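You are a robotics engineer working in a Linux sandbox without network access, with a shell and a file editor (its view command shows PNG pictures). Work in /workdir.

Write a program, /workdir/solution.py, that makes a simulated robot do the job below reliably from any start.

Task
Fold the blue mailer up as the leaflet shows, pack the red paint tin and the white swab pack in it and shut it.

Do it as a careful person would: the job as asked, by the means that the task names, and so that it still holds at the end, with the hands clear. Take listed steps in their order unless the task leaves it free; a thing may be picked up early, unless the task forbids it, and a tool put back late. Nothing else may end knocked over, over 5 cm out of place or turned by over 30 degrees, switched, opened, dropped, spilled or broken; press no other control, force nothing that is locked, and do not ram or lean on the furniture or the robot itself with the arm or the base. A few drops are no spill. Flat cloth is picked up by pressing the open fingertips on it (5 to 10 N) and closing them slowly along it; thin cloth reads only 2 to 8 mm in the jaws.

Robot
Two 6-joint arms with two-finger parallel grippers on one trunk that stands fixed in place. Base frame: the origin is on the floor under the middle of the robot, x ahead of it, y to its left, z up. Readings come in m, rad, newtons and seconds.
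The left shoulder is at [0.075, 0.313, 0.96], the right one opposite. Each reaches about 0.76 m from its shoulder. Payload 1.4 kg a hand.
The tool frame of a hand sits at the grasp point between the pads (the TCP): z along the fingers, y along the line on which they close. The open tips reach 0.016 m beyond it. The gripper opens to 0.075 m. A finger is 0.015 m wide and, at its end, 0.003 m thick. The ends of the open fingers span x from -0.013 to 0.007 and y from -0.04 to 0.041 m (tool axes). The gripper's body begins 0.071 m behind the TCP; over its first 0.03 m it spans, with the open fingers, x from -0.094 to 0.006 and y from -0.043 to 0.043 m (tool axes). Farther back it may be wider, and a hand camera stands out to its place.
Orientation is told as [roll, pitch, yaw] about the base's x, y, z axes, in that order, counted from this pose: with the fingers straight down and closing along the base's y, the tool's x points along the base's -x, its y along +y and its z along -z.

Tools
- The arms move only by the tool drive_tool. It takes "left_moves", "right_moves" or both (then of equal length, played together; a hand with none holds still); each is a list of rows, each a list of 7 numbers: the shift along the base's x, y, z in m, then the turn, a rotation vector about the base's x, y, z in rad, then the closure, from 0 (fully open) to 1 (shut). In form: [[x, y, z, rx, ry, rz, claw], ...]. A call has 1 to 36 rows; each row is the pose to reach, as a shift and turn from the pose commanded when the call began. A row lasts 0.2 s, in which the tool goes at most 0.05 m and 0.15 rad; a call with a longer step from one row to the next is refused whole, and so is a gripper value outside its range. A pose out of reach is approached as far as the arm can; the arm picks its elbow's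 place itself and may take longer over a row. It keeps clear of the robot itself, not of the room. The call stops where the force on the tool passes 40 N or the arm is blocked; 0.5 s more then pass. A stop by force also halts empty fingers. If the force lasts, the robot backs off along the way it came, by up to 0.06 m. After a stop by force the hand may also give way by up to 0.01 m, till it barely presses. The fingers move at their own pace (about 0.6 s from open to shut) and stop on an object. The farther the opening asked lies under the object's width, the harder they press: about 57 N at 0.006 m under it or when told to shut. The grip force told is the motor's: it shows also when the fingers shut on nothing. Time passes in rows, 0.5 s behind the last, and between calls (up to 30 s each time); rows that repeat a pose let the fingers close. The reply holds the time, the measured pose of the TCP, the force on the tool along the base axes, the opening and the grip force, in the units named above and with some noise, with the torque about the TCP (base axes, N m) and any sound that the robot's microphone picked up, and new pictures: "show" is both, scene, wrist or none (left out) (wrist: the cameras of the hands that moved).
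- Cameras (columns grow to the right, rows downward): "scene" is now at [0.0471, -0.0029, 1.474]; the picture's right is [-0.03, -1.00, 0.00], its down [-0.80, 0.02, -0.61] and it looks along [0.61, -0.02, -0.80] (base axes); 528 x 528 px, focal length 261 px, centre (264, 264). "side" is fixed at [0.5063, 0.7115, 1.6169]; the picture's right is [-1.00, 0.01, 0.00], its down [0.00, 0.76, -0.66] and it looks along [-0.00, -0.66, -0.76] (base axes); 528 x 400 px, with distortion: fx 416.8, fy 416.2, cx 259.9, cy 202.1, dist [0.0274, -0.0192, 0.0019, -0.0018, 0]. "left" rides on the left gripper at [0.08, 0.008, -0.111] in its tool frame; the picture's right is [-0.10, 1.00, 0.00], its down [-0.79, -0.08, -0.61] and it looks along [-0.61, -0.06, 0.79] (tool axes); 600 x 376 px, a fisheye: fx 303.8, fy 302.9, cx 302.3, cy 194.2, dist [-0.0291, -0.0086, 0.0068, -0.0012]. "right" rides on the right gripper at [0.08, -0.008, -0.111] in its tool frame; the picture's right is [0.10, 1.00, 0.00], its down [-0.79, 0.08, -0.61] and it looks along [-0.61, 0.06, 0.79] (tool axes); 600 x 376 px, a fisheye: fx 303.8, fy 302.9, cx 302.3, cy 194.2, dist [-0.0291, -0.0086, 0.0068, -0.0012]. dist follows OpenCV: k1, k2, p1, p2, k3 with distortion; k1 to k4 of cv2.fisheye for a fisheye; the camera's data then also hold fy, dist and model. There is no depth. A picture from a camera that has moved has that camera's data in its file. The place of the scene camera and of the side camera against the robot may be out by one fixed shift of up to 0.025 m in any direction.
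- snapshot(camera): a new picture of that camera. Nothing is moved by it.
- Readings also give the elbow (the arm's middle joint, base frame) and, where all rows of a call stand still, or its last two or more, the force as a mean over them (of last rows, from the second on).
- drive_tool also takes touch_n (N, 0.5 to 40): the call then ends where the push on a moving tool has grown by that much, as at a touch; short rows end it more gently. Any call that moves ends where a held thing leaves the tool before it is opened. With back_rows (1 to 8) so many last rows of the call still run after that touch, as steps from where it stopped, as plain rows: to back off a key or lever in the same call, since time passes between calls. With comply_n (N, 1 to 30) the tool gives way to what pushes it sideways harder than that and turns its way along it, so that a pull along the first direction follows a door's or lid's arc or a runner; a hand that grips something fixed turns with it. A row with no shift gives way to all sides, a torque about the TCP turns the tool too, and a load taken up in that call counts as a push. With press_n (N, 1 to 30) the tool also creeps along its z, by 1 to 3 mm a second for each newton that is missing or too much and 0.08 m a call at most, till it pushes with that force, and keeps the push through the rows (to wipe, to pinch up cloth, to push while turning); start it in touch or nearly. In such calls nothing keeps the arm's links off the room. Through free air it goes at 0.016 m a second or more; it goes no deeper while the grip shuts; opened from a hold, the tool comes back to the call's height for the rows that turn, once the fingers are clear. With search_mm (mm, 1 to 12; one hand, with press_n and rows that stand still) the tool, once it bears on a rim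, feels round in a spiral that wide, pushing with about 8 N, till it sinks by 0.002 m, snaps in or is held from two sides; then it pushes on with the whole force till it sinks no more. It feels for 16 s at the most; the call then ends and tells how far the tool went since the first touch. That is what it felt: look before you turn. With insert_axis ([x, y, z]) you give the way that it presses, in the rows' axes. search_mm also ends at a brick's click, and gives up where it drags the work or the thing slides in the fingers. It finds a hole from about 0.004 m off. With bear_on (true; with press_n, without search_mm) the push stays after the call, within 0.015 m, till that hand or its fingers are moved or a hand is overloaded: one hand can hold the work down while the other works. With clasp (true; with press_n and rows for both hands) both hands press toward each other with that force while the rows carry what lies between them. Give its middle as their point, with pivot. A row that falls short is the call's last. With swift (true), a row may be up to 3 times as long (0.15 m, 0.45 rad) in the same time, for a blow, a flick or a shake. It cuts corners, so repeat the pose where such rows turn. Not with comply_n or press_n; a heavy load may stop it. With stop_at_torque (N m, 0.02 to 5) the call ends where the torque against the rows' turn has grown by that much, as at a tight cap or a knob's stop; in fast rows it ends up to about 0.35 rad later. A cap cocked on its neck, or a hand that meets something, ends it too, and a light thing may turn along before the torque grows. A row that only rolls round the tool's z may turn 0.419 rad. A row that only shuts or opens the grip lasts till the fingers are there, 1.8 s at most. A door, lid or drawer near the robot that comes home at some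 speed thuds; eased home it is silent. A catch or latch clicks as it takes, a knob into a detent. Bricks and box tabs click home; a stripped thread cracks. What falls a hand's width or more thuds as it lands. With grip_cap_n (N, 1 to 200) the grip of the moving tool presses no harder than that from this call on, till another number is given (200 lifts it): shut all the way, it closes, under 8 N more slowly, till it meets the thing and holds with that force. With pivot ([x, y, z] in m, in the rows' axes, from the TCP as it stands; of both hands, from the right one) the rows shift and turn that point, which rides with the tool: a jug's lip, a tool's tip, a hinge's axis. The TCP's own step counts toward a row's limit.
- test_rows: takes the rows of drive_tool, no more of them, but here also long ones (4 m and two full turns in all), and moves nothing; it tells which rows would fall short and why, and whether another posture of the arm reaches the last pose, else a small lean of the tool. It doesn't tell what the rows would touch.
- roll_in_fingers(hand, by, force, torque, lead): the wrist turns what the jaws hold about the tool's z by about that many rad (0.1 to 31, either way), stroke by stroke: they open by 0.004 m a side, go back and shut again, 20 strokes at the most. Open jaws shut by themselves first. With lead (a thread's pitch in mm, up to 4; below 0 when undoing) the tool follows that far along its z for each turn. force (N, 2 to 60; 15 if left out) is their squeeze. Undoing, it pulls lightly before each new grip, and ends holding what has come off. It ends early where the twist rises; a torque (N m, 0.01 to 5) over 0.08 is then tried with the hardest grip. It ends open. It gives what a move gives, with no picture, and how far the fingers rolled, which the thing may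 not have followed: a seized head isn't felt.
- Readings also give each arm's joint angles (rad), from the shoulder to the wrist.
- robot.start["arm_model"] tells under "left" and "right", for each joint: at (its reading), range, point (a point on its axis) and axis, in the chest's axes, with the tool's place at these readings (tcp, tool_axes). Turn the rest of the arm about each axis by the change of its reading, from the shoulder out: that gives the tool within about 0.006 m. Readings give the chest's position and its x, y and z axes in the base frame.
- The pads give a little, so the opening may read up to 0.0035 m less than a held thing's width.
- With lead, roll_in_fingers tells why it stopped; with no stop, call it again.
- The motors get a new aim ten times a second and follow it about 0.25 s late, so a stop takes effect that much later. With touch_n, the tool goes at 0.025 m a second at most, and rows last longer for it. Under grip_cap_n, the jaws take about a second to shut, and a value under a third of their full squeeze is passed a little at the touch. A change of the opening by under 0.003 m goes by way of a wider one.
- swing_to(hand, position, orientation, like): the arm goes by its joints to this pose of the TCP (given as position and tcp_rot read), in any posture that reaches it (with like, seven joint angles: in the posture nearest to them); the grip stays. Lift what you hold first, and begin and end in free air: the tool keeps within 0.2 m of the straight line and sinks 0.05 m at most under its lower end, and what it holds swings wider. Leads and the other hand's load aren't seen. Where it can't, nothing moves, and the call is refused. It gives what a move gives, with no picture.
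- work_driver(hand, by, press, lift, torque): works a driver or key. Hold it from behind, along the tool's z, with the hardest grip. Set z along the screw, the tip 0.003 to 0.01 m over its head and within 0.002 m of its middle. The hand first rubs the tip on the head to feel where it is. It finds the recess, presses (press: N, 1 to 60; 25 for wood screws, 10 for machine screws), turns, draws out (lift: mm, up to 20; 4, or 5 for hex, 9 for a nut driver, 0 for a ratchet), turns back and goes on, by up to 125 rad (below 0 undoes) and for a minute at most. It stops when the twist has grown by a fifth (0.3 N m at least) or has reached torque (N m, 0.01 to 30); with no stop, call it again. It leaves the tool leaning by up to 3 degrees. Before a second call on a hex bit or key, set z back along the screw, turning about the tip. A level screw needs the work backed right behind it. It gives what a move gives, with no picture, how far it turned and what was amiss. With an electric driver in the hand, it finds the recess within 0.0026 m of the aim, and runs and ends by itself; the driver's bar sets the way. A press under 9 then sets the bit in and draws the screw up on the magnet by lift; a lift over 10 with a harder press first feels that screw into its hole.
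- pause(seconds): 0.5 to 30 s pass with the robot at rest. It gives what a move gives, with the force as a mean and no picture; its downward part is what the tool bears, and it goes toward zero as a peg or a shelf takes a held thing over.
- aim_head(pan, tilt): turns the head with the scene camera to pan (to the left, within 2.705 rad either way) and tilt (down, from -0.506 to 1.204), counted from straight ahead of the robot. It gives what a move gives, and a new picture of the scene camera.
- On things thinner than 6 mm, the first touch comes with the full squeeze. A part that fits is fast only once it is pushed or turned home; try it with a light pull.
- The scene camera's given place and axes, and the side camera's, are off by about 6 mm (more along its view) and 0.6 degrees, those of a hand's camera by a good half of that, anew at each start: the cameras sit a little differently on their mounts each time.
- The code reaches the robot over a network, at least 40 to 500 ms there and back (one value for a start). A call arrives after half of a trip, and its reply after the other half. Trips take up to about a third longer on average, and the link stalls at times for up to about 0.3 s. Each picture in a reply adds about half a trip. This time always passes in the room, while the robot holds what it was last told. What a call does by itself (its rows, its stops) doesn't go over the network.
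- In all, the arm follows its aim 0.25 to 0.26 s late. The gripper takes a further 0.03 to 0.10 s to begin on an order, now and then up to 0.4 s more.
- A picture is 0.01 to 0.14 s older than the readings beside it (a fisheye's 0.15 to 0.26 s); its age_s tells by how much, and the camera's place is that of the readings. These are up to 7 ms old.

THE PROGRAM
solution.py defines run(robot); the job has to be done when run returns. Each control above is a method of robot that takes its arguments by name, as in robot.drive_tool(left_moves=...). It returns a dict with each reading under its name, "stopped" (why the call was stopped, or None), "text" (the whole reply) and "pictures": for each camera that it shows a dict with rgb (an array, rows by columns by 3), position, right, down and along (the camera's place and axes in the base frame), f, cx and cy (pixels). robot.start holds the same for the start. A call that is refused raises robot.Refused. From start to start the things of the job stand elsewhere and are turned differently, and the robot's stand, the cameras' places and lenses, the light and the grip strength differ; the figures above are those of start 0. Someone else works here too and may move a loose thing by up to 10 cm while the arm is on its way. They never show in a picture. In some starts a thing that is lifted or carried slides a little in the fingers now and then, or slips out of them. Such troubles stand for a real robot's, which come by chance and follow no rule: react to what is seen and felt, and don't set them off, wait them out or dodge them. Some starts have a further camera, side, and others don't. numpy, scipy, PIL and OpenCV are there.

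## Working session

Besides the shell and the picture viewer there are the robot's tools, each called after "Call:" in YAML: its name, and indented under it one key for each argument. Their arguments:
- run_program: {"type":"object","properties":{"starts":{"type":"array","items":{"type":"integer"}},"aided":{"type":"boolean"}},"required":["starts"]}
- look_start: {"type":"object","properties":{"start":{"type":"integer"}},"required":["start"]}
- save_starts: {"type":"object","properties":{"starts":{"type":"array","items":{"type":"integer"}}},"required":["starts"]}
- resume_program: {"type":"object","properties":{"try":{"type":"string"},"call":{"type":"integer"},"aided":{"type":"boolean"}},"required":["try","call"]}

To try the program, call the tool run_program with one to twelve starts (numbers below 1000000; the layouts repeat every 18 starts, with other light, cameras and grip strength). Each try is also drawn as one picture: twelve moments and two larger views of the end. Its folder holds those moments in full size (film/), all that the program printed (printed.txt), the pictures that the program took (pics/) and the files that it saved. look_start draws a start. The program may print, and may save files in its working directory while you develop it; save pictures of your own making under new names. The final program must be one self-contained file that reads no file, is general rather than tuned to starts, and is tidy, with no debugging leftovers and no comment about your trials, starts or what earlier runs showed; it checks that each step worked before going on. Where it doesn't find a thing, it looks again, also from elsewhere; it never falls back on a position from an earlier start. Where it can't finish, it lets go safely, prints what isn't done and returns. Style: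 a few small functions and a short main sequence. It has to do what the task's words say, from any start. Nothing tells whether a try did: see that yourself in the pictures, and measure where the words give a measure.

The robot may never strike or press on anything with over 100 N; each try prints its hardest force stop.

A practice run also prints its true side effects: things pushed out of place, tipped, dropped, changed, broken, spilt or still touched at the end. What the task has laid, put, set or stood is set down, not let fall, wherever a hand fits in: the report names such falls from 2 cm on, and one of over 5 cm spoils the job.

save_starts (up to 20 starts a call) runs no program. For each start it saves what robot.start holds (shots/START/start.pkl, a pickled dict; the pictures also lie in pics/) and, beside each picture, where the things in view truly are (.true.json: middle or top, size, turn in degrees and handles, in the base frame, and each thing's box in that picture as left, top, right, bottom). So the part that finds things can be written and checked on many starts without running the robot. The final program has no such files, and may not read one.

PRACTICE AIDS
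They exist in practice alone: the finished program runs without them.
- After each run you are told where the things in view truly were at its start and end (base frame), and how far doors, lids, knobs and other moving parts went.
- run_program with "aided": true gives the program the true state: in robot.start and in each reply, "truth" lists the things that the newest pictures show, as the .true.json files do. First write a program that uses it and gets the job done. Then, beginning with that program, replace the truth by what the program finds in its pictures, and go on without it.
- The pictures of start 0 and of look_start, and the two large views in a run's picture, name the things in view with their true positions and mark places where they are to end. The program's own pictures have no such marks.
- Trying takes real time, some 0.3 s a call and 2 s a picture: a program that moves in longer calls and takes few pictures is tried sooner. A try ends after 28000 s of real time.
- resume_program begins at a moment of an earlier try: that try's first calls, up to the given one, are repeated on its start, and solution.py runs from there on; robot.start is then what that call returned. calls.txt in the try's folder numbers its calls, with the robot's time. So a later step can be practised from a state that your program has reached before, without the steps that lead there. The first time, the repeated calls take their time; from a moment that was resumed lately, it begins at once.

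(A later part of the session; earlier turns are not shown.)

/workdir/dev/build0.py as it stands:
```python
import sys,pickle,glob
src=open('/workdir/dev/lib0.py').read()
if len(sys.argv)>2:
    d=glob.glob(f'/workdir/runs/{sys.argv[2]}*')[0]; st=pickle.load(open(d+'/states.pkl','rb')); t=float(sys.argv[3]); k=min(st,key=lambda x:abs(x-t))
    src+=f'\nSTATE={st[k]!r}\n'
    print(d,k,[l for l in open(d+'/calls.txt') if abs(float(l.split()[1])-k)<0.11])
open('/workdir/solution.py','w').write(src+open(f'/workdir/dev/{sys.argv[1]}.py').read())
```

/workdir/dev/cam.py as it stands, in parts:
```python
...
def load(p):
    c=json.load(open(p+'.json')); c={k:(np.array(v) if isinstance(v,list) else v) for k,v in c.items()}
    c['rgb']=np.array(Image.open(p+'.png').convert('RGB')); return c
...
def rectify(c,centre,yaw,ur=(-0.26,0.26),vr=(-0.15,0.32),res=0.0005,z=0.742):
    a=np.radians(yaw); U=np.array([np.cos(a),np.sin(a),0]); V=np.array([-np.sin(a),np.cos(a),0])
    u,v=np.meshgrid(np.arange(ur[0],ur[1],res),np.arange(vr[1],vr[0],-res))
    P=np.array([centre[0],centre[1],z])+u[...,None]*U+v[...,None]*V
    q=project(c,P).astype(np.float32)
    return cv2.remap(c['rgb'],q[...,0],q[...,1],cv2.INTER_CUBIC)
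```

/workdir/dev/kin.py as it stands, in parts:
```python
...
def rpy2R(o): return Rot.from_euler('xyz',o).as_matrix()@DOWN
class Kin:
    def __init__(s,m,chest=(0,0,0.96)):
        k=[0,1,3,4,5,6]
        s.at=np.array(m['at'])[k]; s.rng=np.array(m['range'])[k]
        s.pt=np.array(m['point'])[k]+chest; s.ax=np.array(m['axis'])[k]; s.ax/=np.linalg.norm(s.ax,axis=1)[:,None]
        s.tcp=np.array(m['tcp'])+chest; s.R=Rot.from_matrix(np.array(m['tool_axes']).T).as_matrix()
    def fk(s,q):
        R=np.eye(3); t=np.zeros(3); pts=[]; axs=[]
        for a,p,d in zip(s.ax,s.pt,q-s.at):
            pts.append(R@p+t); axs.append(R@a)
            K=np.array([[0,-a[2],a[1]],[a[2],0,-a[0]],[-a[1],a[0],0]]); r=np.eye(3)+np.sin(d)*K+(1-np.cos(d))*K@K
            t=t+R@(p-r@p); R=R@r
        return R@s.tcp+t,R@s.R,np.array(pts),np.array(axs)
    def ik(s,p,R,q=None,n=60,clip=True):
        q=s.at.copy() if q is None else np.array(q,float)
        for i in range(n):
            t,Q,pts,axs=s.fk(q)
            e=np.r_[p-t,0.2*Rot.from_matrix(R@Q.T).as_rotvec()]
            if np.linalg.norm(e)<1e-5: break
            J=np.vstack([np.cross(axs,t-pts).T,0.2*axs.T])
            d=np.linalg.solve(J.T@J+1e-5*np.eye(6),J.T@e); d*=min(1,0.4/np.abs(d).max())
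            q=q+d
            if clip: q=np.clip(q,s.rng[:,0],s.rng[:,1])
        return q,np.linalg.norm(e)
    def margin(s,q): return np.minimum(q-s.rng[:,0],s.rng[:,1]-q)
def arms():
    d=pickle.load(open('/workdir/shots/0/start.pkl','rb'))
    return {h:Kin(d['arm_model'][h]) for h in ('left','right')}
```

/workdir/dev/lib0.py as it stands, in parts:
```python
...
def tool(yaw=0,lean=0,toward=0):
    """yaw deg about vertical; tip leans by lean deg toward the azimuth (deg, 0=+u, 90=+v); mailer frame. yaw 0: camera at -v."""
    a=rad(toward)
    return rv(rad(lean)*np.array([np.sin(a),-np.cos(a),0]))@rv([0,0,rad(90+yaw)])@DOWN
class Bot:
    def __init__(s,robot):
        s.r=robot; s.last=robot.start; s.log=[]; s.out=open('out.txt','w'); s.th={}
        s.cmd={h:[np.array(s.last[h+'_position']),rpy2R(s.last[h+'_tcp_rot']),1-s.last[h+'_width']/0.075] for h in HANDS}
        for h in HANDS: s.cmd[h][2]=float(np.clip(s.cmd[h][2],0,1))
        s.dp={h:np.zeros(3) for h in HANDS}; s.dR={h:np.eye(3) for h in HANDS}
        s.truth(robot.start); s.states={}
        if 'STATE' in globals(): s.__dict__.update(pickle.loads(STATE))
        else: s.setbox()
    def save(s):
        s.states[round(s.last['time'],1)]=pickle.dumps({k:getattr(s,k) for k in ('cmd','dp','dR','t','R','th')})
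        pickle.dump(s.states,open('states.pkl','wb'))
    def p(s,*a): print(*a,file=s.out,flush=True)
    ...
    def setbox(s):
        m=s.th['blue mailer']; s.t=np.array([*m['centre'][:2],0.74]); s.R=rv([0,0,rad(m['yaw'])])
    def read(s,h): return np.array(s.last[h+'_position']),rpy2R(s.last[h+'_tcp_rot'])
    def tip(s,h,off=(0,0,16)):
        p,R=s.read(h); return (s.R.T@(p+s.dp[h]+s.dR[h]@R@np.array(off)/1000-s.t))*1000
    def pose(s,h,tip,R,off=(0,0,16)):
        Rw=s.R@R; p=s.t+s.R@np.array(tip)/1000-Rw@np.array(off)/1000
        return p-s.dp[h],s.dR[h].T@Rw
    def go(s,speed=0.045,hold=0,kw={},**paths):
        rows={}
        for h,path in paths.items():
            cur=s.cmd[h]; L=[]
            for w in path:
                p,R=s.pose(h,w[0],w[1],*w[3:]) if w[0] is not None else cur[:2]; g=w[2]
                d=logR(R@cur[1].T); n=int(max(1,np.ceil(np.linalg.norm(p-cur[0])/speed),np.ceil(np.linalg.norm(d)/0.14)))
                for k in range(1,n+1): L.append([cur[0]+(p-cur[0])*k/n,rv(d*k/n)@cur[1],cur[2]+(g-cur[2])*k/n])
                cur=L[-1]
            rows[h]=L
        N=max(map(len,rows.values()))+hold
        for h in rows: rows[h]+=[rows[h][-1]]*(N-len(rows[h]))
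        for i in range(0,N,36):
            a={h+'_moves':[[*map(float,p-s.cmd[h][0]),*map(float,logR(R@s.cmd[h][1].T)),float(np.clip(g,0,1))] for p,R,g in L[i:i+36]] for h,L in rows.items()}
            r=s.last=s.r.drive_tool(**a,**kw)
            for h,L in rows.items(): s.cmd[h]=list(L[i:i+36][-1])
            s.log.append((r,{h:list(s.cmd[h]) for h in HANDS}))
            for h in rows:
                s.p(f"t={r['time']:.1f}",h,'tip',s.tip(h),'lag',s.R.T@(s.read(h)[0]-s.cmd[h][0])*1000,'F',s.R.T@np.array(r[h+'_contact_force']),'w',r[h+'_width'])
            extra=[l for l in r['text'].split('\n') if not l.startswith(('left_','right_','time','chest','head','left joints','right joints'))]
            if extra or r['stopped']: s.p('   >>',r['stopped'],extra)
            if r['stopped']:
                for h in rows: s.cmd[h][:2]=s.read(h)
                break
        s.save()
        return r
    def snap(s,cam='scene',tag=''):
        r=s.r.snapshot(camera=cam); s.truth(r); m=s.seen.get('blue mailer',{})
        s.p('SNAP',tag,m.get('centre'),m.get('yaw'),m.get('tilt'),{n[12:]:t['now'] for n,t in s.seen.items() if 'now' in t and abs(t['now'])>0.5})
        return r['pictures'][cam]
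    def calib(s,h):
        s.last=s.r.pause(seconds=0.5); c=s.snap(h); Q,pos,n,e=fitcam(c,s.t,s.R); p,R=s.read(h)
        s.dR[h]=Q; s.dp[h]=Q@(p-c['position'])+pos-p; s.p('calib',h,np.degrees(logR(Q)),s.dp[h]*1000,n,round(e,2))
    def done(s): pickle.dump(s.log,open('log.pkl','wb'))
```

```bash
cd /workdir; cat $(ls -d runs/* | tail -1)/out.txt | sed 's/\[0.439, -0.055, 0.741\] -84.0//'
```

```text
== try 15 -2.5 7
t=40.3 right tip [  50.8 -136.5   17.7] lag [ 0.7 -0.5 -2.4] F [-0.5  0.3 -1.4] w 0.0
t=42.1 right tip [  47.2 -133.1   -4.1] lag [-2.7  2.7  8.8] F [-0.2 -2.1  8.8] w 0.0
t=44.7 right tip [  47.9 -132.1   -3.4] lag [ -2.  -12.1   3.4] F [-0.6 -5.5  5.8] w 0.0
t=45.8 right tip [  47.9 -132.    -3.4] lag [ -2.1 -15.3   3.4] F [-0.3 -8.1  7.3] w 0.0
t=48.0 right tip [  50.1 -119.1    7.5] lag [ 0.1 -4.8 -6.3] F [-0.1  0.6 -1.9] w 0.0
SNAP lifted  0 {}
== try 30 -2 7
t=49.6 right tip [  50.6 -135.9   17.1] lag [ 0.6  0.3 -2.8] F [-0.9  2.  -0.1] w 0.0
t=51.4 right tip [  48.6 -132.9   -5.2] lag [-1.4  2.9  7.7] F [ 0.4 -3.2  8.5] w 0.0
t=53.8 right tip [  49.3 -131.9   -5.2] lag [ -0.8 -12.2   2.1] F [ -1.2 -11.8  12.3] w 0.0
t=54.9 right tip [  49.4 -131.7   -5.2] lag [ -0.8 -15.3   2.2] F [ -2.2 -13.9  13.4] w 0.0
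t=57.1 right tip [  50.6 -119.4    7.8] lag [ 0.6 -5.2 -4.9] F [ 0.1 -0.8 -3. ] w 0.0
SNAP lifted  0 {}
== try 0 -3 9
t=59.1 right tip [  50.2 -136.7   22.9] lag [ 0.2 -0.9  2.9] F [ 2.4 -4.   0. ] w 0.0
t=60.9 right tip [  47.8 -132.7   -2.5] lag [-2.1  3.1 10.5] F [-0.8 -0.6  7. ] w 0.0
t=63.4 right tip [  50.  -126.2   -2.1] lag [ 0.1 -7.4  3.4] F [ 0.6 -3.7  1.4] w 0.0
t=64.6 right tip [  50.2 -124.    -2.1] lag [ 0.2 -9.6  3.4] F [-0.3 -5.   2.7] w 0.0
t=67.0 right tip [  50.3 -117.7    9.5] lag [ 0.3 -5.4 -6. ] F [-0.5 -0.6 -2.1] w 0.0
SNAP lifted [0.44, -0.056, 0.741] -84.0 0 {}
== try 15 -4 14
t=68.6 right tip [  50.8 -135.7   17.4] lag [ 0.8  0.6 -2.6] F [-2.8  3.8 -2.6] w 0.0
t=70.5 right tip [  48.4 -134.1   -3.9] lag [-1.5  1.8  9. ] F [ 1.3 -1.3  7.8] w 0.0
t=73.0 right tip [  49.5 -132.8   -3.6] lag [ -0.6 -16.1   4.5] F [-0.7 -8.1  7.9] w 0.0
t=74.4 right tip [  49.6 -132.3   -3.5] lag [ -0.5 -22.3   4.7] F [-0.8 -8.7  9.6] w 0.0
t=76.8 right tip [  49.4 -112.3    9.1] lag [-0.6 -5.1 -4.9] F [-0.5  0.7 -1.7] w 0.0
SNAP lifted [0.44, -0.056, 0.741] -84.0 0 {}
== try 45 -2 10
t=78.8 right tip [  48.1 -133.    22.2] lag [-1.7  3.   2.2] F [0.6 1.2 2.3] w 0.0
t=80.0 right tip [  48.4 -134.8   13.6] lag [-1.5  1.2 26.7] F [1.  0.4 1.7] w 0.0
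   >> None ["right hand out of reach, approached as far as the arm can: row 2 (row 2: the arm would meet the robot's body; short by 0.006 m and 0.0 rad)"]
t=83.9 right tip [  52.1 -120.    37.6] lag [ 2.1 -2.  26. ] F [ 0.1 -0.9  0.8] w 0.0
t=85.1 right tip [  51.5 -115.3   38. ] lag [ 1.5 -2.3 26.4] F [ 1.3 -2.1  1.9] w 0.0
t=87.3 right tip [  53.2 -113.1   52.7] lag [ 3.1 -2.1 21.1] F [-0.2 -0.9 -2.4] w 0.0
SNAP lifted [0.44, -0.056, 0.741] -84.0 0 {}
```

```bash
cd /workdir
cat > dev/e2.py <<'EOF'
def run(robot):
    b=Bot(robot); L,R='left','right'
    ang=lambda: b.th['blue mailer front wall']['now']
    for lean,dz,push,g in ((7,-1,22,0),(5,-1,22,1),(12,0,25,0),(0,-2,28,1)):
        TR=tool(90,lean,90); b.p('== try',lean,dz,push,g)
        off=(0,37.5*(1-g)*np.sign((TR[:,1]@[0,-1,0])),16)
        W=lambda v,z:((50,v,z),TR,g,off)
        b.go(right=[W(-135,20)]); b.go(speed=0.008,right=[W(-135,-10)]); z0=b.tip(R,off)[2]; b.p(b.tip(R,off))
        b.go(speed=0.004,right=[W(-135,z0+dz),W(-123+push/2,z0+dz)]); b.p(b.tip(R,off))
        b.go(speed=0.004,right=[W(-123+push,z0+dz)]); b.p(b.tip(R,off)); b.snap(R,'pushed')
        b.go(speed=0.003,right=[W(-123+push+2,z0+22)]); b.snap(R,'lifted')
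        if ang()>5: break
        b.go(right=[W(-110,25)])
    else: return
    b.done()
EOF
python3 dev/build0.py e2 006 39.1
```

```text
/workdir/runs/006_start13 39.1 ['28 39.1 s drive_tool\n']
```

Call:
resume_program:
  try: "006_start13"
  call: 28
  aided: true

```text
start 13: the program ran to its end; ended at 83 s after 32 calls; force stops 0; side effects: kit box left side is still touched; picture: runs/008_start13/film.png
truly, at the start (base frame, m): blue mailer middle [0.439, -0.055, 0.741], turned -84.0 degrees; red paint tin middle [0.586, 0.311, 0.749], turned -91.0 degrees; blue mailer inside top [0.443, -0.055, 0.743], turned -84.0 degrees; white swab pack middle [0.619, -0.37, 0.75], turned -122.0 degrees; blue mailer right inner wall middle [0.459, -0.256, 0.741], turned to 0.0 degrees (shut 90.0, open 0.0); blue mailer left inner wall middle [0.418, 0.146, 0.741], turned to 0.0 degrees (shut 90.0, open 0.0); blue mailer right front ear middle [0.361, -0.185, 0.741], turned to -0.0 degrees (shut 90.0, open 0.0); blue mailer right wall top middle [0.455, -0.221, 0.741], turned to 0.0 degrees (shut 90.0, open 0.0); blue mailer left wall top middle [0.422, 0.111, 0.741], turned to 0.0 degrees (shut 90.0, open 0.0); measuring jug middle [0.67, 0.65, 0.982], turned 100.0 degrees
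truly, at the end (base frame, m): blue mailer middle [0.447, -0.057, 0.741], turned -82.0 degrees; red paint tin middle [0.586, 0.311, 0.749], turned -91.0 degrees; blue mailer inside top [0.451, -0.056, 0.743], turned -82.0 degrees; white swab pack middle [0.619, -0.37, 0.75], turned -122.0 degrees; blue mailer left outer wall middle [0.428, 0.073, 0.741], turned to -0.0 degrees (shut 90.0, open 0.0); blue mailer left wall top middle [0.423, 0.108, 0.741], turned to 0.0 degrees (shut 90.0, open 0.0); blue mailer front wall middle [0.357, -0.07, 0.742], turned to 1.1 degrees (shut 90.0, open 0.0); blue mailer left inner wall middle [0.418, 0.143, 0.742], turned to -0.0 degrees (shut 90.0, open 0.0); blue mailer right front ear middle [0.376, -0.19, 0.742], turned to 0.0 degrees (shut 90.0, open 0.0); blue mailer left front ear middle [0.34, 0.05, 0.742], turned to 0.0 degrees (shut 90.0, open 0.0); blue mailer left back ear middle [0.519, 0.077, 0.742], turned to 0.2 degrees (shut 90.0, open 0.0); blue mailer right outer wall middle [0.466, -0.186, 0.741], turned to -0.0 degrees (shut 90.0, open 0.0); blue mailer back wall middle [0.538, -0.043, 0.742], turned to 0.0 degrees (shut 90.0, open 0.0); blue mailer right wall top middle [0.472, -0.222, 0.741], turned to -0.0 degrees (shut 90.0, open 0.0); blue mailer left lid wing middle [0.611, 0.08, 0.742], turned to 0.2 degrees (shut 90.0, open 0.0); blue mailer right inner wall middle [0.477, -0.257, 0.741], turned to 0.0 degrees (shut 90.0, open 0.0)
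truly, parts that move: blue mailer right inner wall turns from 90 (shut) to 0 (open) degrees: 0 at the start, 0 to 0 on the way, 0 at the end; blue mailer left inner wall turns from 90 (shut) to 0 (open) degrees: 0 at the start, 0 to 0 on the way, -0 at the end; blue mailer right front ear turns from 90 (shut) to 0 (open) degrees: -0 at the start, -0 to -0 on the way, 0 at the end; blue mailer right wall top turns from 90 (shut) to 0 (open) degrees: 0 at the start, 0 to 0 on the way, -0 at the end; blue mailer left wall top turns from 90 (shut) to 0 (open) degrees: 0 at the start, 0 to 0 on the way, 0 at the end; blue mailer left outer wall turns from 90 (shut) to 0 (open) degrees: -0 at the start, -0 to -0 on the way, -0 at the end; blue mailer front wall turns from 90 (shut) to 0 (open) degrees: 0 at the start, 0 to 1.3 on the way, 1.1 at the end; blue mailer left front ear turns from 90 (shut) to 0 (open) degrees: 0 at the start, 0 to 0 on the way, 0 at the end
```

```bash
cd /workdir; cat $(ls -d runs/* | tail -1)/out.txt | sed 's/\[0.439, -0.055, 0.741\] -84.0//'; python3 dev/mon.py last 4 0.8 right@-4:
```

```text
== try 7 -1 22 0
t=40.5 right tip [ 49.4 -98.3  26.8] lag [-0.5 -0.7  2.2] F [-0.4 -0.3  0.4] w 0.0751
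t=42.1 right tip [ 47.6 -95.6   2.1] lag [-2.4  2.   7.5] F [-0.1 -1.7  5.6] w 0.0751
[  47.6 -132.7   -2.9]
t=44.5 right tip [ 51.2 -81.5   1.3] lag [ 1.1 -6.5  0.6] F [ 1.7 -4.1  1. ] w 0.0751
[  51.  -118.8   -2.7]
t=45.9 right tip [ 54.4 -76.2   0.9] lag [  4.1 -11.9   0.2] F [ 2.1 -3.8  1.5] w 0.0751
[  54.2 -113.6   -2.5]
SNAP pushed [0.445, -0.056, 0.742] -82.0 0 {}
t=48.6 right tip [ 51.1 -67.8  16. ] lag [ 1.  -5.8 -7.7] F [ 0.1 -0.3 -1.6] w 0.0751
SNAP lifted [0.445, -0.056, 0.741] -82.0 0 {'front wall': 0.7}
t=50.0 right tip [ 49.1 -69.7  27. ] lag [-0.8  3.1 -2.6] F [-0.6  3.7 -1.6] w 0.0751
== try 5 -1 22 1
t=51.2 right tip [  52.5 -133.7   18.3] lag [ 2.3  1.5 -1.6] F [-1.7  4.  -2.6] w 0.0
t=52.8 right tip [  50.  -130.5   -2.8] lag [0.1 4.4 7.2] F [ 1.3 -0.8  4.8] w 0.0
[  50.  -130.5   -2.8]
t=55.2 right tip [  50.5 -115.8   -2.7] lag [ 0.4 -3.7  1.1] F [ 1.9 -3.7  1.1] w 0.0
[  50.5 -115.8   -2.7]
t=56.6 right tip [  51.  -114.9   -2.6] lag [  0.9 -13.4   1.3] F [ 0.8 -4.9  1.4] w 0.0
[  51.  -114.9   -2.6]
SNAP pushed [0.446, -0.056, 0.741] -82.0 0 {}
t=59.4 right tip [  50.7 -105.1   11.9] lag [ 0.8 -5.8 -7.2] F [-1.7 -0.3 -1.9] w 0.0
SNAP lifted [0.446, -0.056, 0.741] -82.0 0 {'front wall': 1.3}
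t=60.7 right tip [  50.1 -108.5   21.4] lag [ 0.3  1.5 -3.6] F [-1.2  2.7 -1.4] w 0.0
== try 12 0 25 0
t=61.7 right tip [ 51.9 -99.8  25.3] lag [ 1.8 -1.2 -2.4] F [-0.3  1.2 -1. ] w 0.0751
t=63.3 right tip [ 49.  -96.2   4.8] lag [-0.8  2.2  7. ] F [ 0.3 -0.6  4.7] w 0.0748
[  49.  -132.8   -3.1]
t=65.9 right tip [ 49.1 -75.7   6.5] lag [-0.8 -1.9  1.7] F [ 2.1 -1.8  1. ] w 0.0751
[  48.8 -112.4   -1.4]
t=67.5 right tip [ 49.8 -74.5   3.4] lag [ -0.2 -12.6  -1.2] F [ 0.  -4.6  1.1] w 0.0751
[  49.7 -111.5   -2.9]
SNAP pushed [0.446, -0.056, 0.741] -82.0 0 {}
t=70.2 right tip [ 48.8 -65.8  19.4] lag [-1.1 -6.1 -7.3] F [-0.1  0.1 -1.5] w 0.0751
SNAP lifted [0.446, -0.056, 0.741] -82.0 0 {}
t=71.6 right tip [ 49.6 -71.8  29. ] lag [-0.3  1.6 -3.7] F [-2.3  3.3 -0.8] w 0.0751
== try 0 -2 28 1
t=72.8 right tip [  51.2 -132.    17.2] lag [ 1.2  2.8 -2.8] F [-1.7  2.8 -0.9] w 0.0
t=74.4 right tip [  49.9 -132.6   -2.3] lag [-0.   2.2  7.7] F [ 1.1 -1.7  6.3] w 0.0
[  49.9 -132.6   -2.3]
t=77.0 right tip [  51.9 -124.5   -1.9] lag [  1.8 -14.8   2.4] F [ 1.1 -3.6  1.3] w 0.0
[  51.9 -124.5   -1.9]
t=78.5 right tip [  52.2 -114.4   -2. ] lag [  2.  -18.5   2.3] F [ 0.3 -6.2  3.1] w 0.0
[  52.2 -114.4   -2. ]
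SNAP pushed [0.446, -0.056, 0.741] -82.0 0 {}
t=81.5 right tip [ 51.  -99.7  13.5] lag [ 0.9 -6.4 -6.2] F [ 0.2 -0.5 -1.4] w 0.0
SNAP lifted [0.447, -0.057, 0.741] -82.0 0 {'front wall': 1.1}
t=82.9 right tip [  50.3 -110.9   22.2] lag [ 0.3 -0.7 -2.8] F [-1.3  2.7 -0.9] w 0.0
```

View /workdir/pics/a.png

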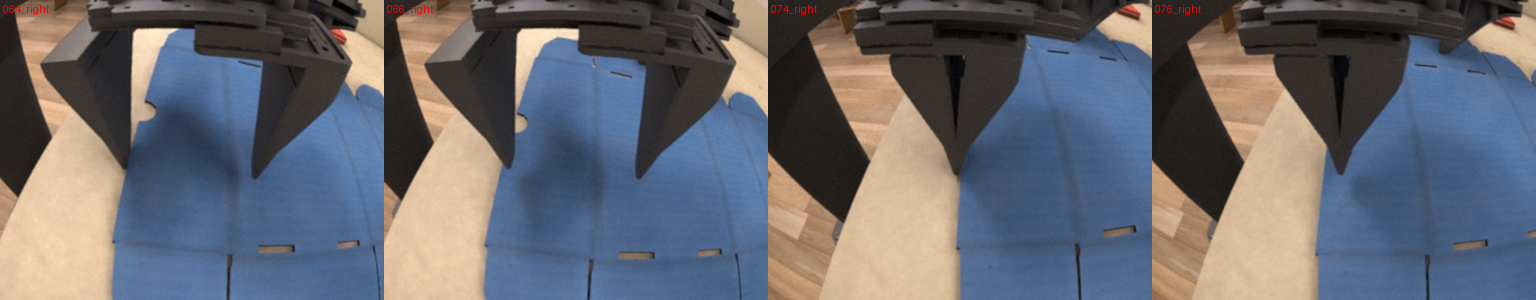

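```bash
cd /workdir; cat > dev/e2.py <<'EOF'
def run(robot):
    b=Bot(robot); L,R='left','right'
    ang=lambda: b.th['blue mailer front wall']['now']
    TL=tool(-45,12,30)
    b.go(left=[((-130,0,20),TL,1),((10,30,20),TL,1)],right=[((60,-135,25),tool(90,7,90),0.6)])
    b.go(speed=0.01,left=[((10,30,-22),TL,1)])
    for lean,dz,push,g,sp in ((10,0,24,0.6,0.03),(14,1,42,0.6,0.004),(14,1,42,0.6,0.02),(14,1,42,1,0.01)):
        TR=tool(90,lean,90); b.p('== try',lean,dz,push,g,sp)
        off=(0,37.5*(1-g)*np.sign((TR[:,1]@[0,-1,0])),16)
        W=lambda v,z:((60,v,z),TR,g,off)
        b.go(right=[W(-135,20)]); b.go(speed=0.008,right=[W(-135,-10)]); z0=b.tip(R,off)[2]
        b.go(speed=0.005,right=[W(-135,z0+dz),W(-123+push,z0+dz)]); b.p(b.tip(R,off))
        b.go(speed=sp,right=[W(-123+push,z0+30)]); b.snap(R,'lifted'); b.setbox()
        if ang()>5: break
        b.go(right=[W(-110,25)])
    else:
        b.go(left=[((10,30,20),TL,1),((-130,0,20),TL,1)])
        T=lambda lean: tool(90,lean,90); sg=np.sign(T(0)[:,1]@[0,1,0]); off=(0,37.5*sg,16)
        b.p('== pinch')
        b.go(right=[((30,-54,20),T(2),0,off)]); b.go(speed=0.008,right=[((30,-54,-16),T(2),0,off)]); b.snap(R,'down')
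        b.go(kw=dict(grip_cap_n=15),right=[(None,None,0.22)],hold=5); b.snap(R,'closed')
        off=(0,32*sg,16)
        b.go(right=[((30,-57,-16),T(-a),0.22,off) for a in range(0,24,3)]); b.snap(R,'turned')
    b.done()
EOF
python3 dev/build0.py e2 006 39.1
```

```text
/workdir/runs/006_start13 39.1 ['28 39.1 s drive_tool\n']
```

Call:
resume_program:
  try: "006_start13"
  call: 28
  aided: true

```text
start 13: the program ran to its end; ended at 88 s after 34 calls; force stops 1, the hardest at 40 N; side effects: none; picture: runs/009_start13/film.png
truly, at the start (base frame, m): blue mailer middle [0.439, -0.055, 0.741], turned -84.0 degrees; red paint tin middle [0.586, 0.311, 0.749], turned -91.0 degrees; blue mailer inside top [0.443, -0.055, 0.743], turned -84.0 degrees; white swab pack middle [0.619, -0.37, 0.75], turned -122.0 degrees; blue mailer right inner wall middle [0.459, -0.256, 0.741], turned to 0.0 degrees (shut 90.0, open 0.0); blue mailer left inner wall middle [0.418, 0.146, 0.741], turned to 0.0 degrees (shut 90.0, open 0.0); blue mailer right front ear middle [0.361, -0.185, 0.741], turned to -0.0 degrees (shut 90.0, open 0.0); blue mailer right wall top middle [0.455, -0.221, 0.741], turned to 0.0 degrees (shut 90.0, open 0.0); blue mailer left wall top middle [0.422, 0.111, 0.741], turned to 0.0 degrees (shut 90.0, open 0.0); measuring jug middle [0.67, 0.65, 0.982], turned 100.0 degrees
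truly, at the end (base frame, m): blue mailer middle [0.453, -0.055, 0.742], turned -80.0 degrees; red paint tin middle [0.586, 0.311, 0.749], turned -91.0 degrees; blue mailer inside top [0.457, -0.055, 0.743], turned -80.0 degrees; white swab pack middle [0.619, -0.37, 0.75], turned -122.0 degrees; blue mailer front wall middle [0.363, -0.072, 0.742], turned to 0.5 degrees (shut 90.0, open 0.0); blue mailer back wall middle [0.543, -0.039, 0.742], turned to -0.0 degrees (shut 90.0, open 0.0); blue mailer right front ear middle [0.386, -0.191, 0.742], turned to 0.0 degrees (shut 90.0, open 0.0); blue mailer right outer wall middle [0.477, -0.184, 0.742], turned to 0.0 degrees (shut 90.0, open 0.0); blue mailer left outer wall middle [0.43, 0.073, 0.742], turned to 0.0 degrees (shut 90.0, open 0.0); blue mailer right back ear middle [0.564, -0.159, 0.742], turned to 0.0 degrees (shut 90.0, open 0.0); blue mailer left back ear middle [0.52, 0.08, 0.742], turned to 0.0 degrees (shut 90.0, open 0.0); blue mailer left front ear middle [0.343, 0.048, 0.742], turned to 0.0 degrees (shut 90.0, open 0.0); blue mailer right wall top middle [0.483, -0.22, 0.742], turned to -0.0 degrees (shut 90.0, open 0.0); blue mailer lid middle [0.632, -0.023, 0.741], turned to 0.0 degrees (shut 90.0, open 0.0); blue mailer left wall top middle [0.423, 0.109, 0.742], turned to 0.0 degrees (shut 90.0, open 0.0); blue mailer right inner wall middle [0.489, -0.254, 0.742], turned to -0.0 degrees (shut 90.0, open 0.0)
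truly, parts that move: blue mailer right inner wall turns from 90 (shut) to 0 (open) degrees: 0 at the start, 0 to 0 on the way, -0 at the end; blue mailer left inner wall turns from 90 (shut) to 0 (open) degrees: 0 at the start, 0 to 0 on the way, -0 at the end; blue mailer right front ear turns from 90 (shut) to 0 (open) degrees: -0 at the start, -0 to -0 on the way, 0 at the end; blue mailer right wall top turns from 90 (shut) to 0 (open) degrees: 0 at the start, 0 to 0 on the way, -0 at the end; blue mailer left wall top turns from 90 (shut) to 0 (open) degrees: 0 at the start, 0 to 0 on the way, 0 at the end; blue mailer left outer wall turns from 90 (shut) to 0 (open) degrees: -0 at the start, -0 to 0.2 on the way, 0 at the end; blue mailer front wall turns from 90 (shut) to 0 (open) degrees: 0 at the start, 0 to 1.3 on the way, 0.5 at the end; blue mailer left front ear turns from 90 (shut) to 0 (open) degrees: 0 at the start, 0 to 0 on the way, 0 at the end
```

```bash
cd /workdir; cat $(ls -d runs/* | tail -1)/out.txt | sed 's/\[0.439, -0.055, 0.741\] -84.0//'; python3 dev/mon.py last 4 0.8 right@-4:
```

```text
t=42.2 left tip [10.9 35.8 24.7] lag [0.7 5.6 4.6] F [-4.2 -2.5  1.2] w 0.0
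t=42.2 right tip [  59.  -135.5   26.6] lag [-1.  -0.7  1.6] F [ 1.3 -1.6  1.3] w 0.0303
t=43.7 left tip [10.  31.2 -0.4] lag [-0.1  1.4 21.6] F [ 2.6  2.9 -0.5] w 0.0
   >> stopped in row 4 (left hand): the force on the tool passed its limit at 40 N (the readings are from after the stop); the commanded pose is now the measured one ['stops so far: 1, the hardest at 40 N', 'stopped in row 4 (left hand): the force on the tool passed its limit at 40 N (the readings are from after the stop); the commanded pose is now the measured one']
== try 10 0 24 0.6 0.03
t=44.7 right tip [  57.2 -122.3   26.9] lag [-2.7 -2.2  4.2] F [ 0.6 -1.1  2. ] w 0.0303
   >> None ['stops so far: 1, the hardest at 40 N']
t=46.2 right tip [  55.2 -120.1    0.1] lag [-4.6 -0.1  7.4] F [-0.8 -1.1  4.9] w 0.0303
   >> None ['stops so far: 1, the hardest at 40 N']
t=49.0 right tip [ 57.4 -85.3   4.1] lag [-2.5 -1.3  4.1] F [ 1.5 -3.1  1.2] w 0.0303
   >> None ['stops so far: 1, the hardest at 40 N']
[  57.2 -100.     1.2]
t=50.2 right tip [ 60.3 -89.4  26.9] lag [ 0.2 -5.2 -3. ] F [-1.3  1.4 -2.1] w 0.0303
   >> None ['stops so far: 1, the hardest at 40 N']
SNAP lifted [0.438, -0.054, 0.741] -84.0 0 {}
t=51.6 right tip [ 60.  -94.3  27.6] lag [-0.   0.9  0. ] F [-2.6  4.7 -1.2] w 0.0303
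   >> None ['stops so far: 1, the hardest at 40 N']
== try 14 1 42 0.6 0.004
t=52.6 right tip [  56.8 -120.9   22.7] lag [-3.3 -0.4 -1. ] F [-1.9  3.  -1.2] w 0.0303
   >> None ['stops so far: 1, the hardest at 40 N']
t=54.1 right tip [  56.  -118.9    0.5] lag [-3.8  1.4  6.8] F [-0.4 -2.4  6. ] w 0.0306
   >> None ['stops so far: 1, the hardest at 40 N']
t=57.5 right tip [ 58.4 -67.9   5.9] lag [-1.6 -1.8  4.4] F [ 1.4 -2.7  0.3] w 0.0303
   >> None ['stops so far: 1, the hardest at 40 N']
[ 58.2 -82.4   1.9]
t=59.9 right tip [ 61.6 -70.9  22.8] lag [ 1.3 -4.5 -7.6] F [ 0.4 -0.6 -1.7] w 0.0303
   >> None ['stops so far: 1, the hardest at 40 N']
SNAP lifted [0.438, -0.054, 0.741] -84.0 0 {}
t=61.3 right tip [ 61.4 -95.5  26. ] lag [ 1.3 -0.  -2.7] F [-2.6  3.  -1.6] w 0.0303
   >> None ['stops so far: 1, the hardest at 40 N']
== try 14 1 42 0.6 0.02
t=62.3 right tip [  60.1 -121.9   20.7] lag [ 0.1 -1.4 -3. ] F [-1.2  2.9 -0.4] w 0.0303
   >> None ['stops so far: 1, the hardest at 40 N']
t=63.9 right tip [  56.7 -118.8    0.3] lag [-3.1  1.5  6.6] F [ 0.  -1.9  6.6] w 0.0303
   >> None ['stops so far: 1, the hardest at 40 N']
t=67.2 right tip [ 64.3 -92.5  -0.5] lag [  4.  -25.1  -1.5] F [ 0.8 -6.4  4.2] w 0.0306
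   >> None ['stops so far: 1, the hardest at 40 N']
[  64.3 -107.3   -3.2]
t=68.4 right tip [ 59.2 -75.2  22.4] lag [-0.8 -8.5 -7.7] F [-1.  -0.7 -2.3] w 0.0303
   >> None ['stops so far: 1, the hardest at 40 N']
SNAP lifted [0.449, -0.053, 0.741] -82.0 0 {'front wall': 1.3}
t=69.8 right tip [ 60.5 -98.2  22.9] lag [ 0.5 -2.7 -5.7] F [-0.7  0.6 -1. ] w 0.0303
   >> None ['stops so far: 1, the hardest at 40 N']
== try 14 1 42 1 0.01
t=70.8 right tip [  60.9 -137.7   14.6] lag [ 0.8 -2.6 -5.3] F [-2.2  3.  -1.8] w 0.0
   >> None ['stops so far: 1, the hardest at 40 N']
t=72.4 right tip [  58.  -134.6   -4.1] lag [-1.9  0.2  5.9] F [ 1.1 -2.9  7.4] w 0.0
   >> None ['stops so far: 1, the hardest at 40 N']
t=75.8 right tip [  58.8 -121.6   -3.5] lag [ -1.4 -38.7  -0. ] F [ -1.5 -10.7  10.2] w 0.0
   >> None ['stops so far: 1, the hardest at 40 N']
[  58.8 -121.6   -3.5]
t=77.1 right tip [  62.5 -102.7   12. ] lag [  2.2 -20.7 -13.7] F [-0.8 -0.1 -2.7] w 0.0
   >> None ['stops so far: 1, the hardest at 40 N']
SNAP lifted [0.453, -0.055, 0.742] -80.0 0 {}
t=78.5 right tip [  60.1 -112.1   20.6] lag [ 0.1 -2.  -4.4] F [-1.7  2.  -0.8] w 0.0
   >> None ['stops so far: 1, the hardest at 40 N']
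t=79.5 left tip [ 8.4 21.8  9. ] lag [138.3  21.9 -11.1] F [-0.5  0.6  1.2] w 0.0
   >> None ["left hand out of reach, approached as far as the arm can: row 1 (row 1: the arm can't take that pose from this posture; short by 0.013 m and 0.035 rad)", 'stops so far: 1, the hardest at 40 N']
== pinch
t=80.7 right tip [ 38.7 -98.6  21.4] lag [ 8.7 -8.2  2.6] F [ 2.6 -1.3  0.5] w 0.0751
   >> None ['right hand out of reach, approached as far as the arm can: row 2 (row 2: the arm would meet the other arm; short by 0.01 m and 0.052 rad)', 'stops so far: 1, the hardest at 40 N']
t=82.4 right tip [ 37.1 -95.2   0.5] lag [ 7.  -4.9 17.7] F [ 1.3 -3.2 11.5] w 0.0751
   >> None ['stops so far: 1, the hardest at 40 N']
SNAP down [0.453, -0.055, 0.742] -80.0 0 {}
t=85.6 right tip [  37.8 -101.9   -1.1] lag [  7.8 -11.1  16.2] F [-0.2 -2.9 11. ] w 0.0592
   >> None ['stops so far: 1, the hardest at 40 N']
SNAP closed [0.453, -0.055, 0.742] -80.0 0 {}
t=87.2 right tip [  37.8 -101.9   -1.5] lag [  7.6 -21.7   4.1] F [ 0.2 -4.1  9.1] w 0.0592
   >> None ['right hand out of reach, approached as far as the arm can: row 2 (row 2: the arm would meet the other arm; short by 0.003 m and 0.07 rad)', 'stops so far: 1, the hardest at 40 N']
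SNAP turned [0.453, -0.055, 0.742] -80.0 0 {}
```

View /workdir/pics/a.png

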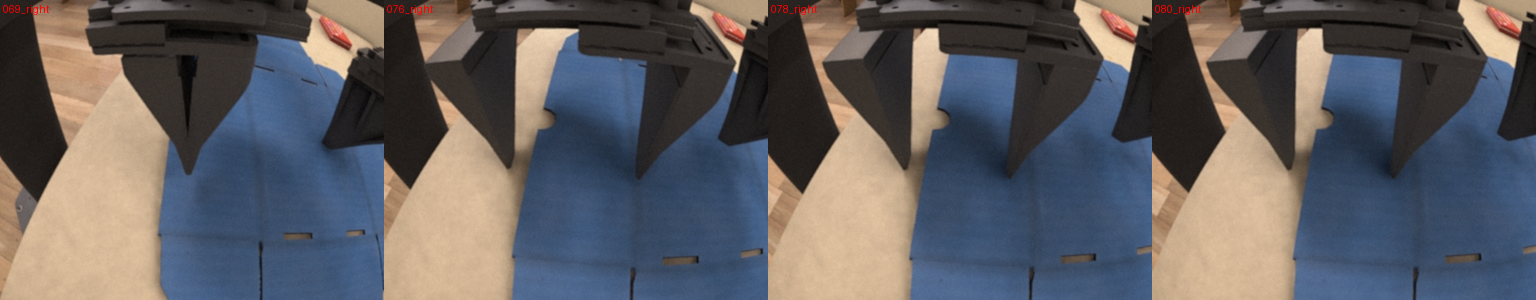

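```bash
cd /workdir; ls runs/*/log.pkl; cat > dev/stiff.py <<'EOF'
import sys,glob; sys.path.insert(0,'/workdir/dev')
from kin import *
np.set_printoptions(precision=3,suppress=True,linewidth=200)
A=arms(); D=[];T=[];EQ=[]
for f in glob.glob('/workdir/runs/00[5-9]*/log.pkl'):
    for r,cmd in pickle.load(open(f,'rb')):
        if 'out of reach' in r['text'] or r['stopped'] or ('009' in f and (r['time']>79 or r['time']<44)): continue
        for h in ('left','right'):
            if h=='left' and '009' in f: continue
            K=A[h]; q=np.array(r[h+'_joint angles'])[[0,1,3,4,5,6]]
            qr,_=K.ik(np.array(r[h+'_position']),rpy2R(r[h+'_tcp_rot']),q); qc,e=K.ik(cmd[h][0],cmd[h][1],q)
            t,Q,pts,axs=K.fk(qr); J=np.vstack([np.cross(axs,t-pts).T,axs.T])
            D.append(qr-qc); T.append(J.T@np.r_[r[h+'_contact_force'],r[h+'_ft_torque']]); EQ.append(qr-q)
D=np.array(D);T=np.array(T);print(len(D),'fk mismatch',np.abs(EQ).max(0))
for j in range(6):
    c=np.polyfit(D[:,j],T[:,j],1); print(j,'kp',c,'res',np.std(T[:,j]-np.polyval(c,D[:,j])).round(3),'dq pct',np.percentile(D[:,j],[2,15,50,85,98]))
EOF
python3 dev/stiff.py
python3 - <<'EOF'
import sys; sys.path.insert(0,'/workdir/dev')
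from cam import *
ims=[]
for s in (0,4,9,14,15,6):
    c=load(f'/workdir/shots/{s}/pics/000_scene'); im=rectify(c,[0,0],-90,ur=(-0.7,0.7),vr=(0.0,0.95),res=0.003,z=0.74)
    for x in np.arange(0.1,0.95,0.1): im[int((0.95-x)/0.003),::5]=(255,0,0)
    ims.append(im)
Image.fromarray(np.vstack([np.hstack(ims[:3]),np.hstack(ims[3:])])).save('/workdir/pics/a.png')
EOF
```

```text
runs/003_start0/log.pkl
runs/004_start13/log.pkl
runs/005_start13/log.pkl
runs/006_start13/log.pkl
runs/009_start13/log.pkl
90 fk mismatch [0.002 0.003 0.003 0.004 0.003 0.002]
0 kp [57.392 -0.124] res 0.286 dq pct [-0.006 -0.     0.002  0.009  0.046]
1 kp [52.125 -0.066] res 0.502 dq pct [-0.046 -0.028 -0.015  0.007  0.016]
2 kp [50.712 -0.098] res 0.483 dq pct [-0.014 -0.01  -0.007  0.012  0.027]
3 kp [15.956 -0.078] res 0.353 dq pct [-0.014 -0.005  0.011  0.027  0.098]
4 kp [10.462 -0.075] res 0.17 dq pct [-0.016 -0.01  -0.003  0.006  0.018]
5 kp [ 7.683 -0.012] res 0.089 dq pct [-0.007  0.001  0.004  0.016  0.033]
```

View /workdir/pics/a.png

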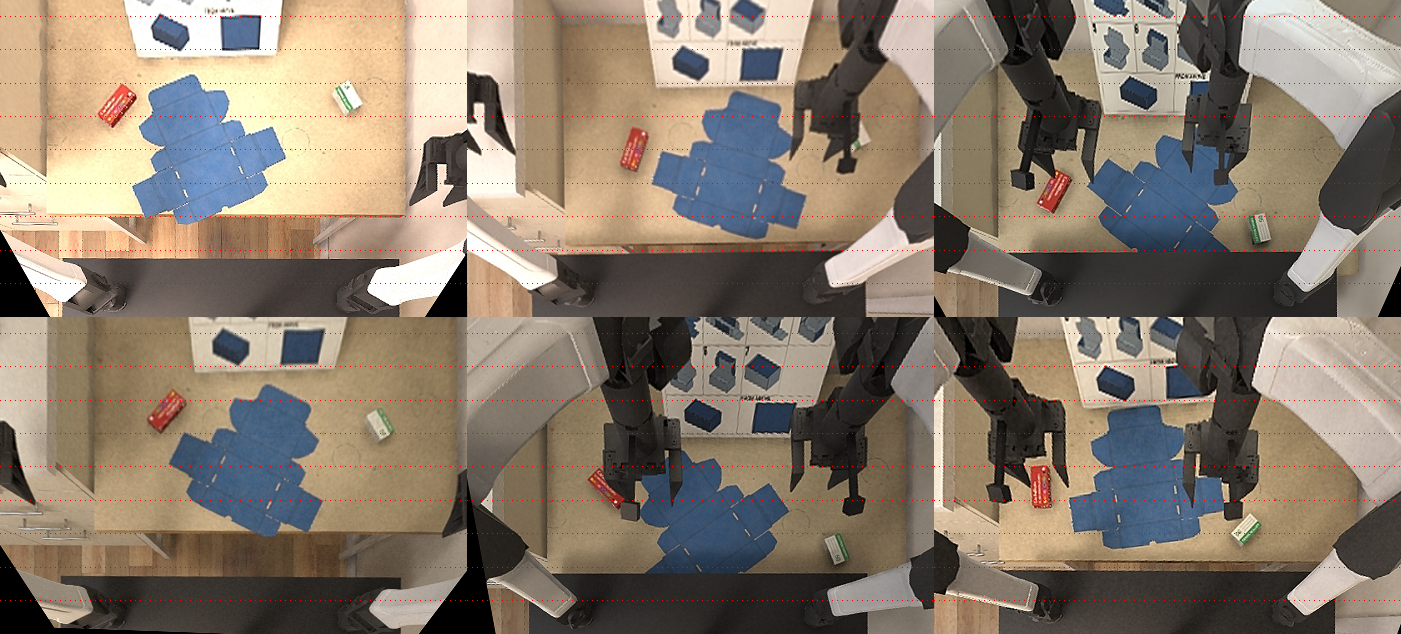

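```bash
cd /workdir
python3 - <<'EOF'
s=open('dev/lib0.py').read()
k=open('dev/kin.py').read(); k=k[k.index('class Kin'):k.index('def arms')]
s=s.replace('class Bot:',k+'KP=np.array([65,65,65,15,10,10.])\nclass Bot:')
s=s.replace("s.states={}\n","s.states={}\n        s.K={h:Kin(ARM[h]) for h in HANDS}\n",1)
import pickle
s=s.replace("class Kin","ARM="+repr(pickle.load(open('shots/0/start.pkl','rb'))['arm_model'])+"\nclass Kin",1)
s=s.replace("    def go(s,","""    def q(s,h): return np.array(s.last[h+'_joint angles'])[[0,1,3,4,5,6]]
    def loaded(s,h,p,R,F):
        K=s.K[h]; q,e=K.ik(p,R,s.q(h)); t,Q,pts,axs=K.fk(q); tip=t+Q[:,2]*0.016
        return K.fk(q+np.cross(axs,tip-pts)@(s.R@np.array(F,float))/KP)[:2]
    def touch(s,h,tip,R,g,off=(0,0,16),n=3):
        tip=np.array(tip,float); s.go(**{h:[(tip+[0,0,14],R,g,off)]})
        s.go(speed=0.005,kw=dict(touch_n=n),**{h:[(tip-[0,0,16],R,g,off)]}); return s.tip(h,off)
    def bear(s,h,F): s.go(**{h:[dict(raw=s.loaded(h,*s.read(h),F))]})
    def go(s,""")
s=s.replace("""                p,R=s.pose(h,w[0],w[1],*w[3:]) if w[0] is not None else cur[:2]; g=w[2]
""","""                if isinstance(w,dict): (p,R),g=w['raw'],cur[2]
                else:
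                    p,R=s.pose(h,w[0],w[1],*w[3:4]) if w[0] is not None else cur[:2]; g=w[2]
                    if len(w)>4: p,R=s.loaded(h,p,R,w[4])
""")
s=s.replace("'left joints','right joints'","'stops so far','stopped in'")
s=s.replace("s.p('   >>',r['stopped'],extra)","s.p('   >>',(r['stopped'] or '')[:200],extra)")
s=s.replace("            if r['stopped']:\n","            if r['stopped'] or 'out of reach' in r['text']:\n")
open('dev/lib0.py','w').write(s)
EOF
cat > dev/e2.py <<'EOF'
def run(robot):
    b=Bot(robot); L,R='left','right'
    TL=tool(0,12,0)
    b.go(left=[((-60,0,200),TL,0),((-60,0,90),TL,0)],right=[((200,0,200),tool(0,8,180),0),((180,0,90),tool(0,8,180),0)])
    b.calib(L); b.calib(R)
    b.touch(L,(-20,0,3),TL,1); b.bear(L,(0,0,-12))
    TR=tool(0,8,180); g=0.6; off=(0,15*np.sign(TR[:,1]@[1,0,0]),16)
    z0=b.touch(R,(245,0,0),TR,g,off)[2]
    W=lambda u,z,F:((u,0,z),TR,g,off,F)
    b.go(speed=0.005,right=[W(245,z0,(0,0,0)),W(232,z0,(-3,0,-1.5))]); b.p(b.tip(R,off))
    b.go(speed=0.005,right=[W(232,z0,(-7,0,-1))]); b.p(b.tip(R,off)); b.snap(R,'pushed')
    for z in (2,5,8,12,16,22):
        b.go(speed=0.005,right=[W(232,z0+z,(-7,0,2))]); b.p(b.tip(R,off)); b.snap(R,z)
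    b.done()
EOF
python3 dev/build0.py e2
```

```text
(no output)
```

Call:
run_program:
  starts: [10]
  aided: true

```text
start 10: the program ran to its end; ended at 34 s after 25 calls; force stops 0; side effects: kit box is still touched; picture: runs/010_start10/film.png
truly, at the start (base frame, m): blue mailer middle [0.344, -0.004, 0.741], turned -76.0 degrees; red paint tin middle [0.382, 0.308, 0.749], turned 156.0 degrees; blue mailer inside top [0.348, -0.003, 0.743], turned -76.0 degrees; white swab pack middle [0.27, -0.332, 0.75], turned -10.0 degrees; blue mailer right wall top middle [0.385, -0.166, 0.741], turned to 0.0 degrees (shut 90.0, open 0.0); blue mailer right inner wall middle [0.394, -0.2, 0.741], turned to 0.0 degrees (shut 90.0, open 0.0); blue mailer right outer wall middle [0.376, -0.131, 0.741], turned to -0.0 degrees (shut 90.0, open 0.0); blue mailer right front ear middle [0.287, -0.144, 0.741], turned to -0.0 degrees (shut 90.0, open 0.0); blue mailer right back ear middle [0.461, -0.1, 0.741], turned to 0.0 degrees (shut 90.0, open 0.0); blue mailer left front ear middle [0.227, 0.091, 0.741], turned to -0.0 degrees (shut 90.0, open 0.0); blue mailer left outer wall middle [0.312, 0.123, 0.741], turned to -0.0 degrees (shut 90.0, open 0.0); blue mailer left wall top middle [0.303, 0.157, 0.741], turned to 0.0 degrees (shut 90.0, open 0.0); blue mailer front wall middle [0.256, -0.027, 0.741], turned to 0.0 degrees (shut 90.0, open 0.0); blue mailer left inner wall middle [0.294, 0.192, 0.741], turned to 0.0 degrees (shut 90.0, open 0.0); blue mailer left back ear middle [0.402, 0.135, 0.741], turned to 0.0 degrees (shut 90.0, open 0.0); blue mailer back wall middle [0.433, 0.018, 0.741], turned to -0.0 degrees (shut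 90.0, open 0.0)
truly, at the end (base frame, m): blue mailer middle [0.34, 0.023, 0.741], turned -78.0 degrees; red paint tin middle [0.382, 0.308, 0.749], turned 156.0 degrees; blue mailer inside top [0.344, 0.023, 0.743], turned -78.0 degrees; white swab pack middle [0.27, -0.332, 0.75], turned -10.0 degrees; blue mailer right inner wall middle [0.381, -0.175, 0.742], turned to -0.0 degrees (shut 90.0, open 0.0); blue mailer right wall top middle [0.374, -0.141, 0.742], turned to -0.0 degrees (shut 90.0, open 0.0); blue mailer front wall middle [0.25, 0.004, 0.742], turned to 0.0 degrees (shut 90.0, open 0.0); blue mailer back wall middle [0.429, 0.041, 0.741], turned to -0.0 degrees (shut 90.0, open 0.0); blue mailer right outer wall middle [0.367, -0.106, 0.742], turned to 0.0 degrees (shut 90.0, open 0.0); blue mailer left outer wall middle [0.313, 0.151, 0.741], turned to -0.0 degrees (shut 90.0, open 0.0); blue mailer right front ear middle [0.276, -0.115, 0.742], turned to 0.0 degrees (shut 90.0, open 0.0); blue mailer right back ear middle [0.453, -0.078, 0.742], turned to 0.0 degrees (shut 90.0, open 0.0); blue mailer left front ear middle [0.227, 0.123, 0.742], turned to 0.0 degrees (shut 90.0, open 0.0); blue mailer left back ear middle [0.403, 0.16, 0.742], turned to 0.0 degrees (shut 90.0, open 0.0); blue mailer left wall top middle [0.305, 0.186, 0.741], turned to 0.0 degrees (shut 90.0, open 0.0); blue mailer lid middle [0.517, 0.06, 0.741], turned to 0.0 degrees (shut 90.0, open 0.0)
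truly, parts that move: blue mailer right wall top turns from 90 (shut) to 0 (open) degrees: 0 at the start, 0 to 0 on the way, -0 at the end; blue mailer right inner wall turns from 90 (shut) to 0 (open) degrees: 0 at the start, 0 to 0 on the way, -0 at the end; blue mailer right outer wall turns from 90 (shut) to 0 (open) degrees: -0 at the start, -0 to -0 on the way, 0 at the end; blue mailer right front ear turns from 90 (shut) to 0 (open) degrees: -0 at the start, -0 to -0 on the way, 0 at the end; blue mailer right back ear turns from 90 (shut) to 0 (open) degrees: 0 at the start, 0 to 0 on the way, 0 at the end; blue mailer left front ear turns from 90 (shut) to 0 (open) degrees: -0 at the start, -0 to -0 on the way, 0 at the end; blue mailer left outer wall turns from 90 (shut) to 0 (open) degrees: -0 at the start, -0 to -0 on the way, -0 at the end; blue mailer left wall top turns from 90 (shut) to 0 (open) degrees: 0 at the start, 0 to 0 on the way, 0 at the end
```

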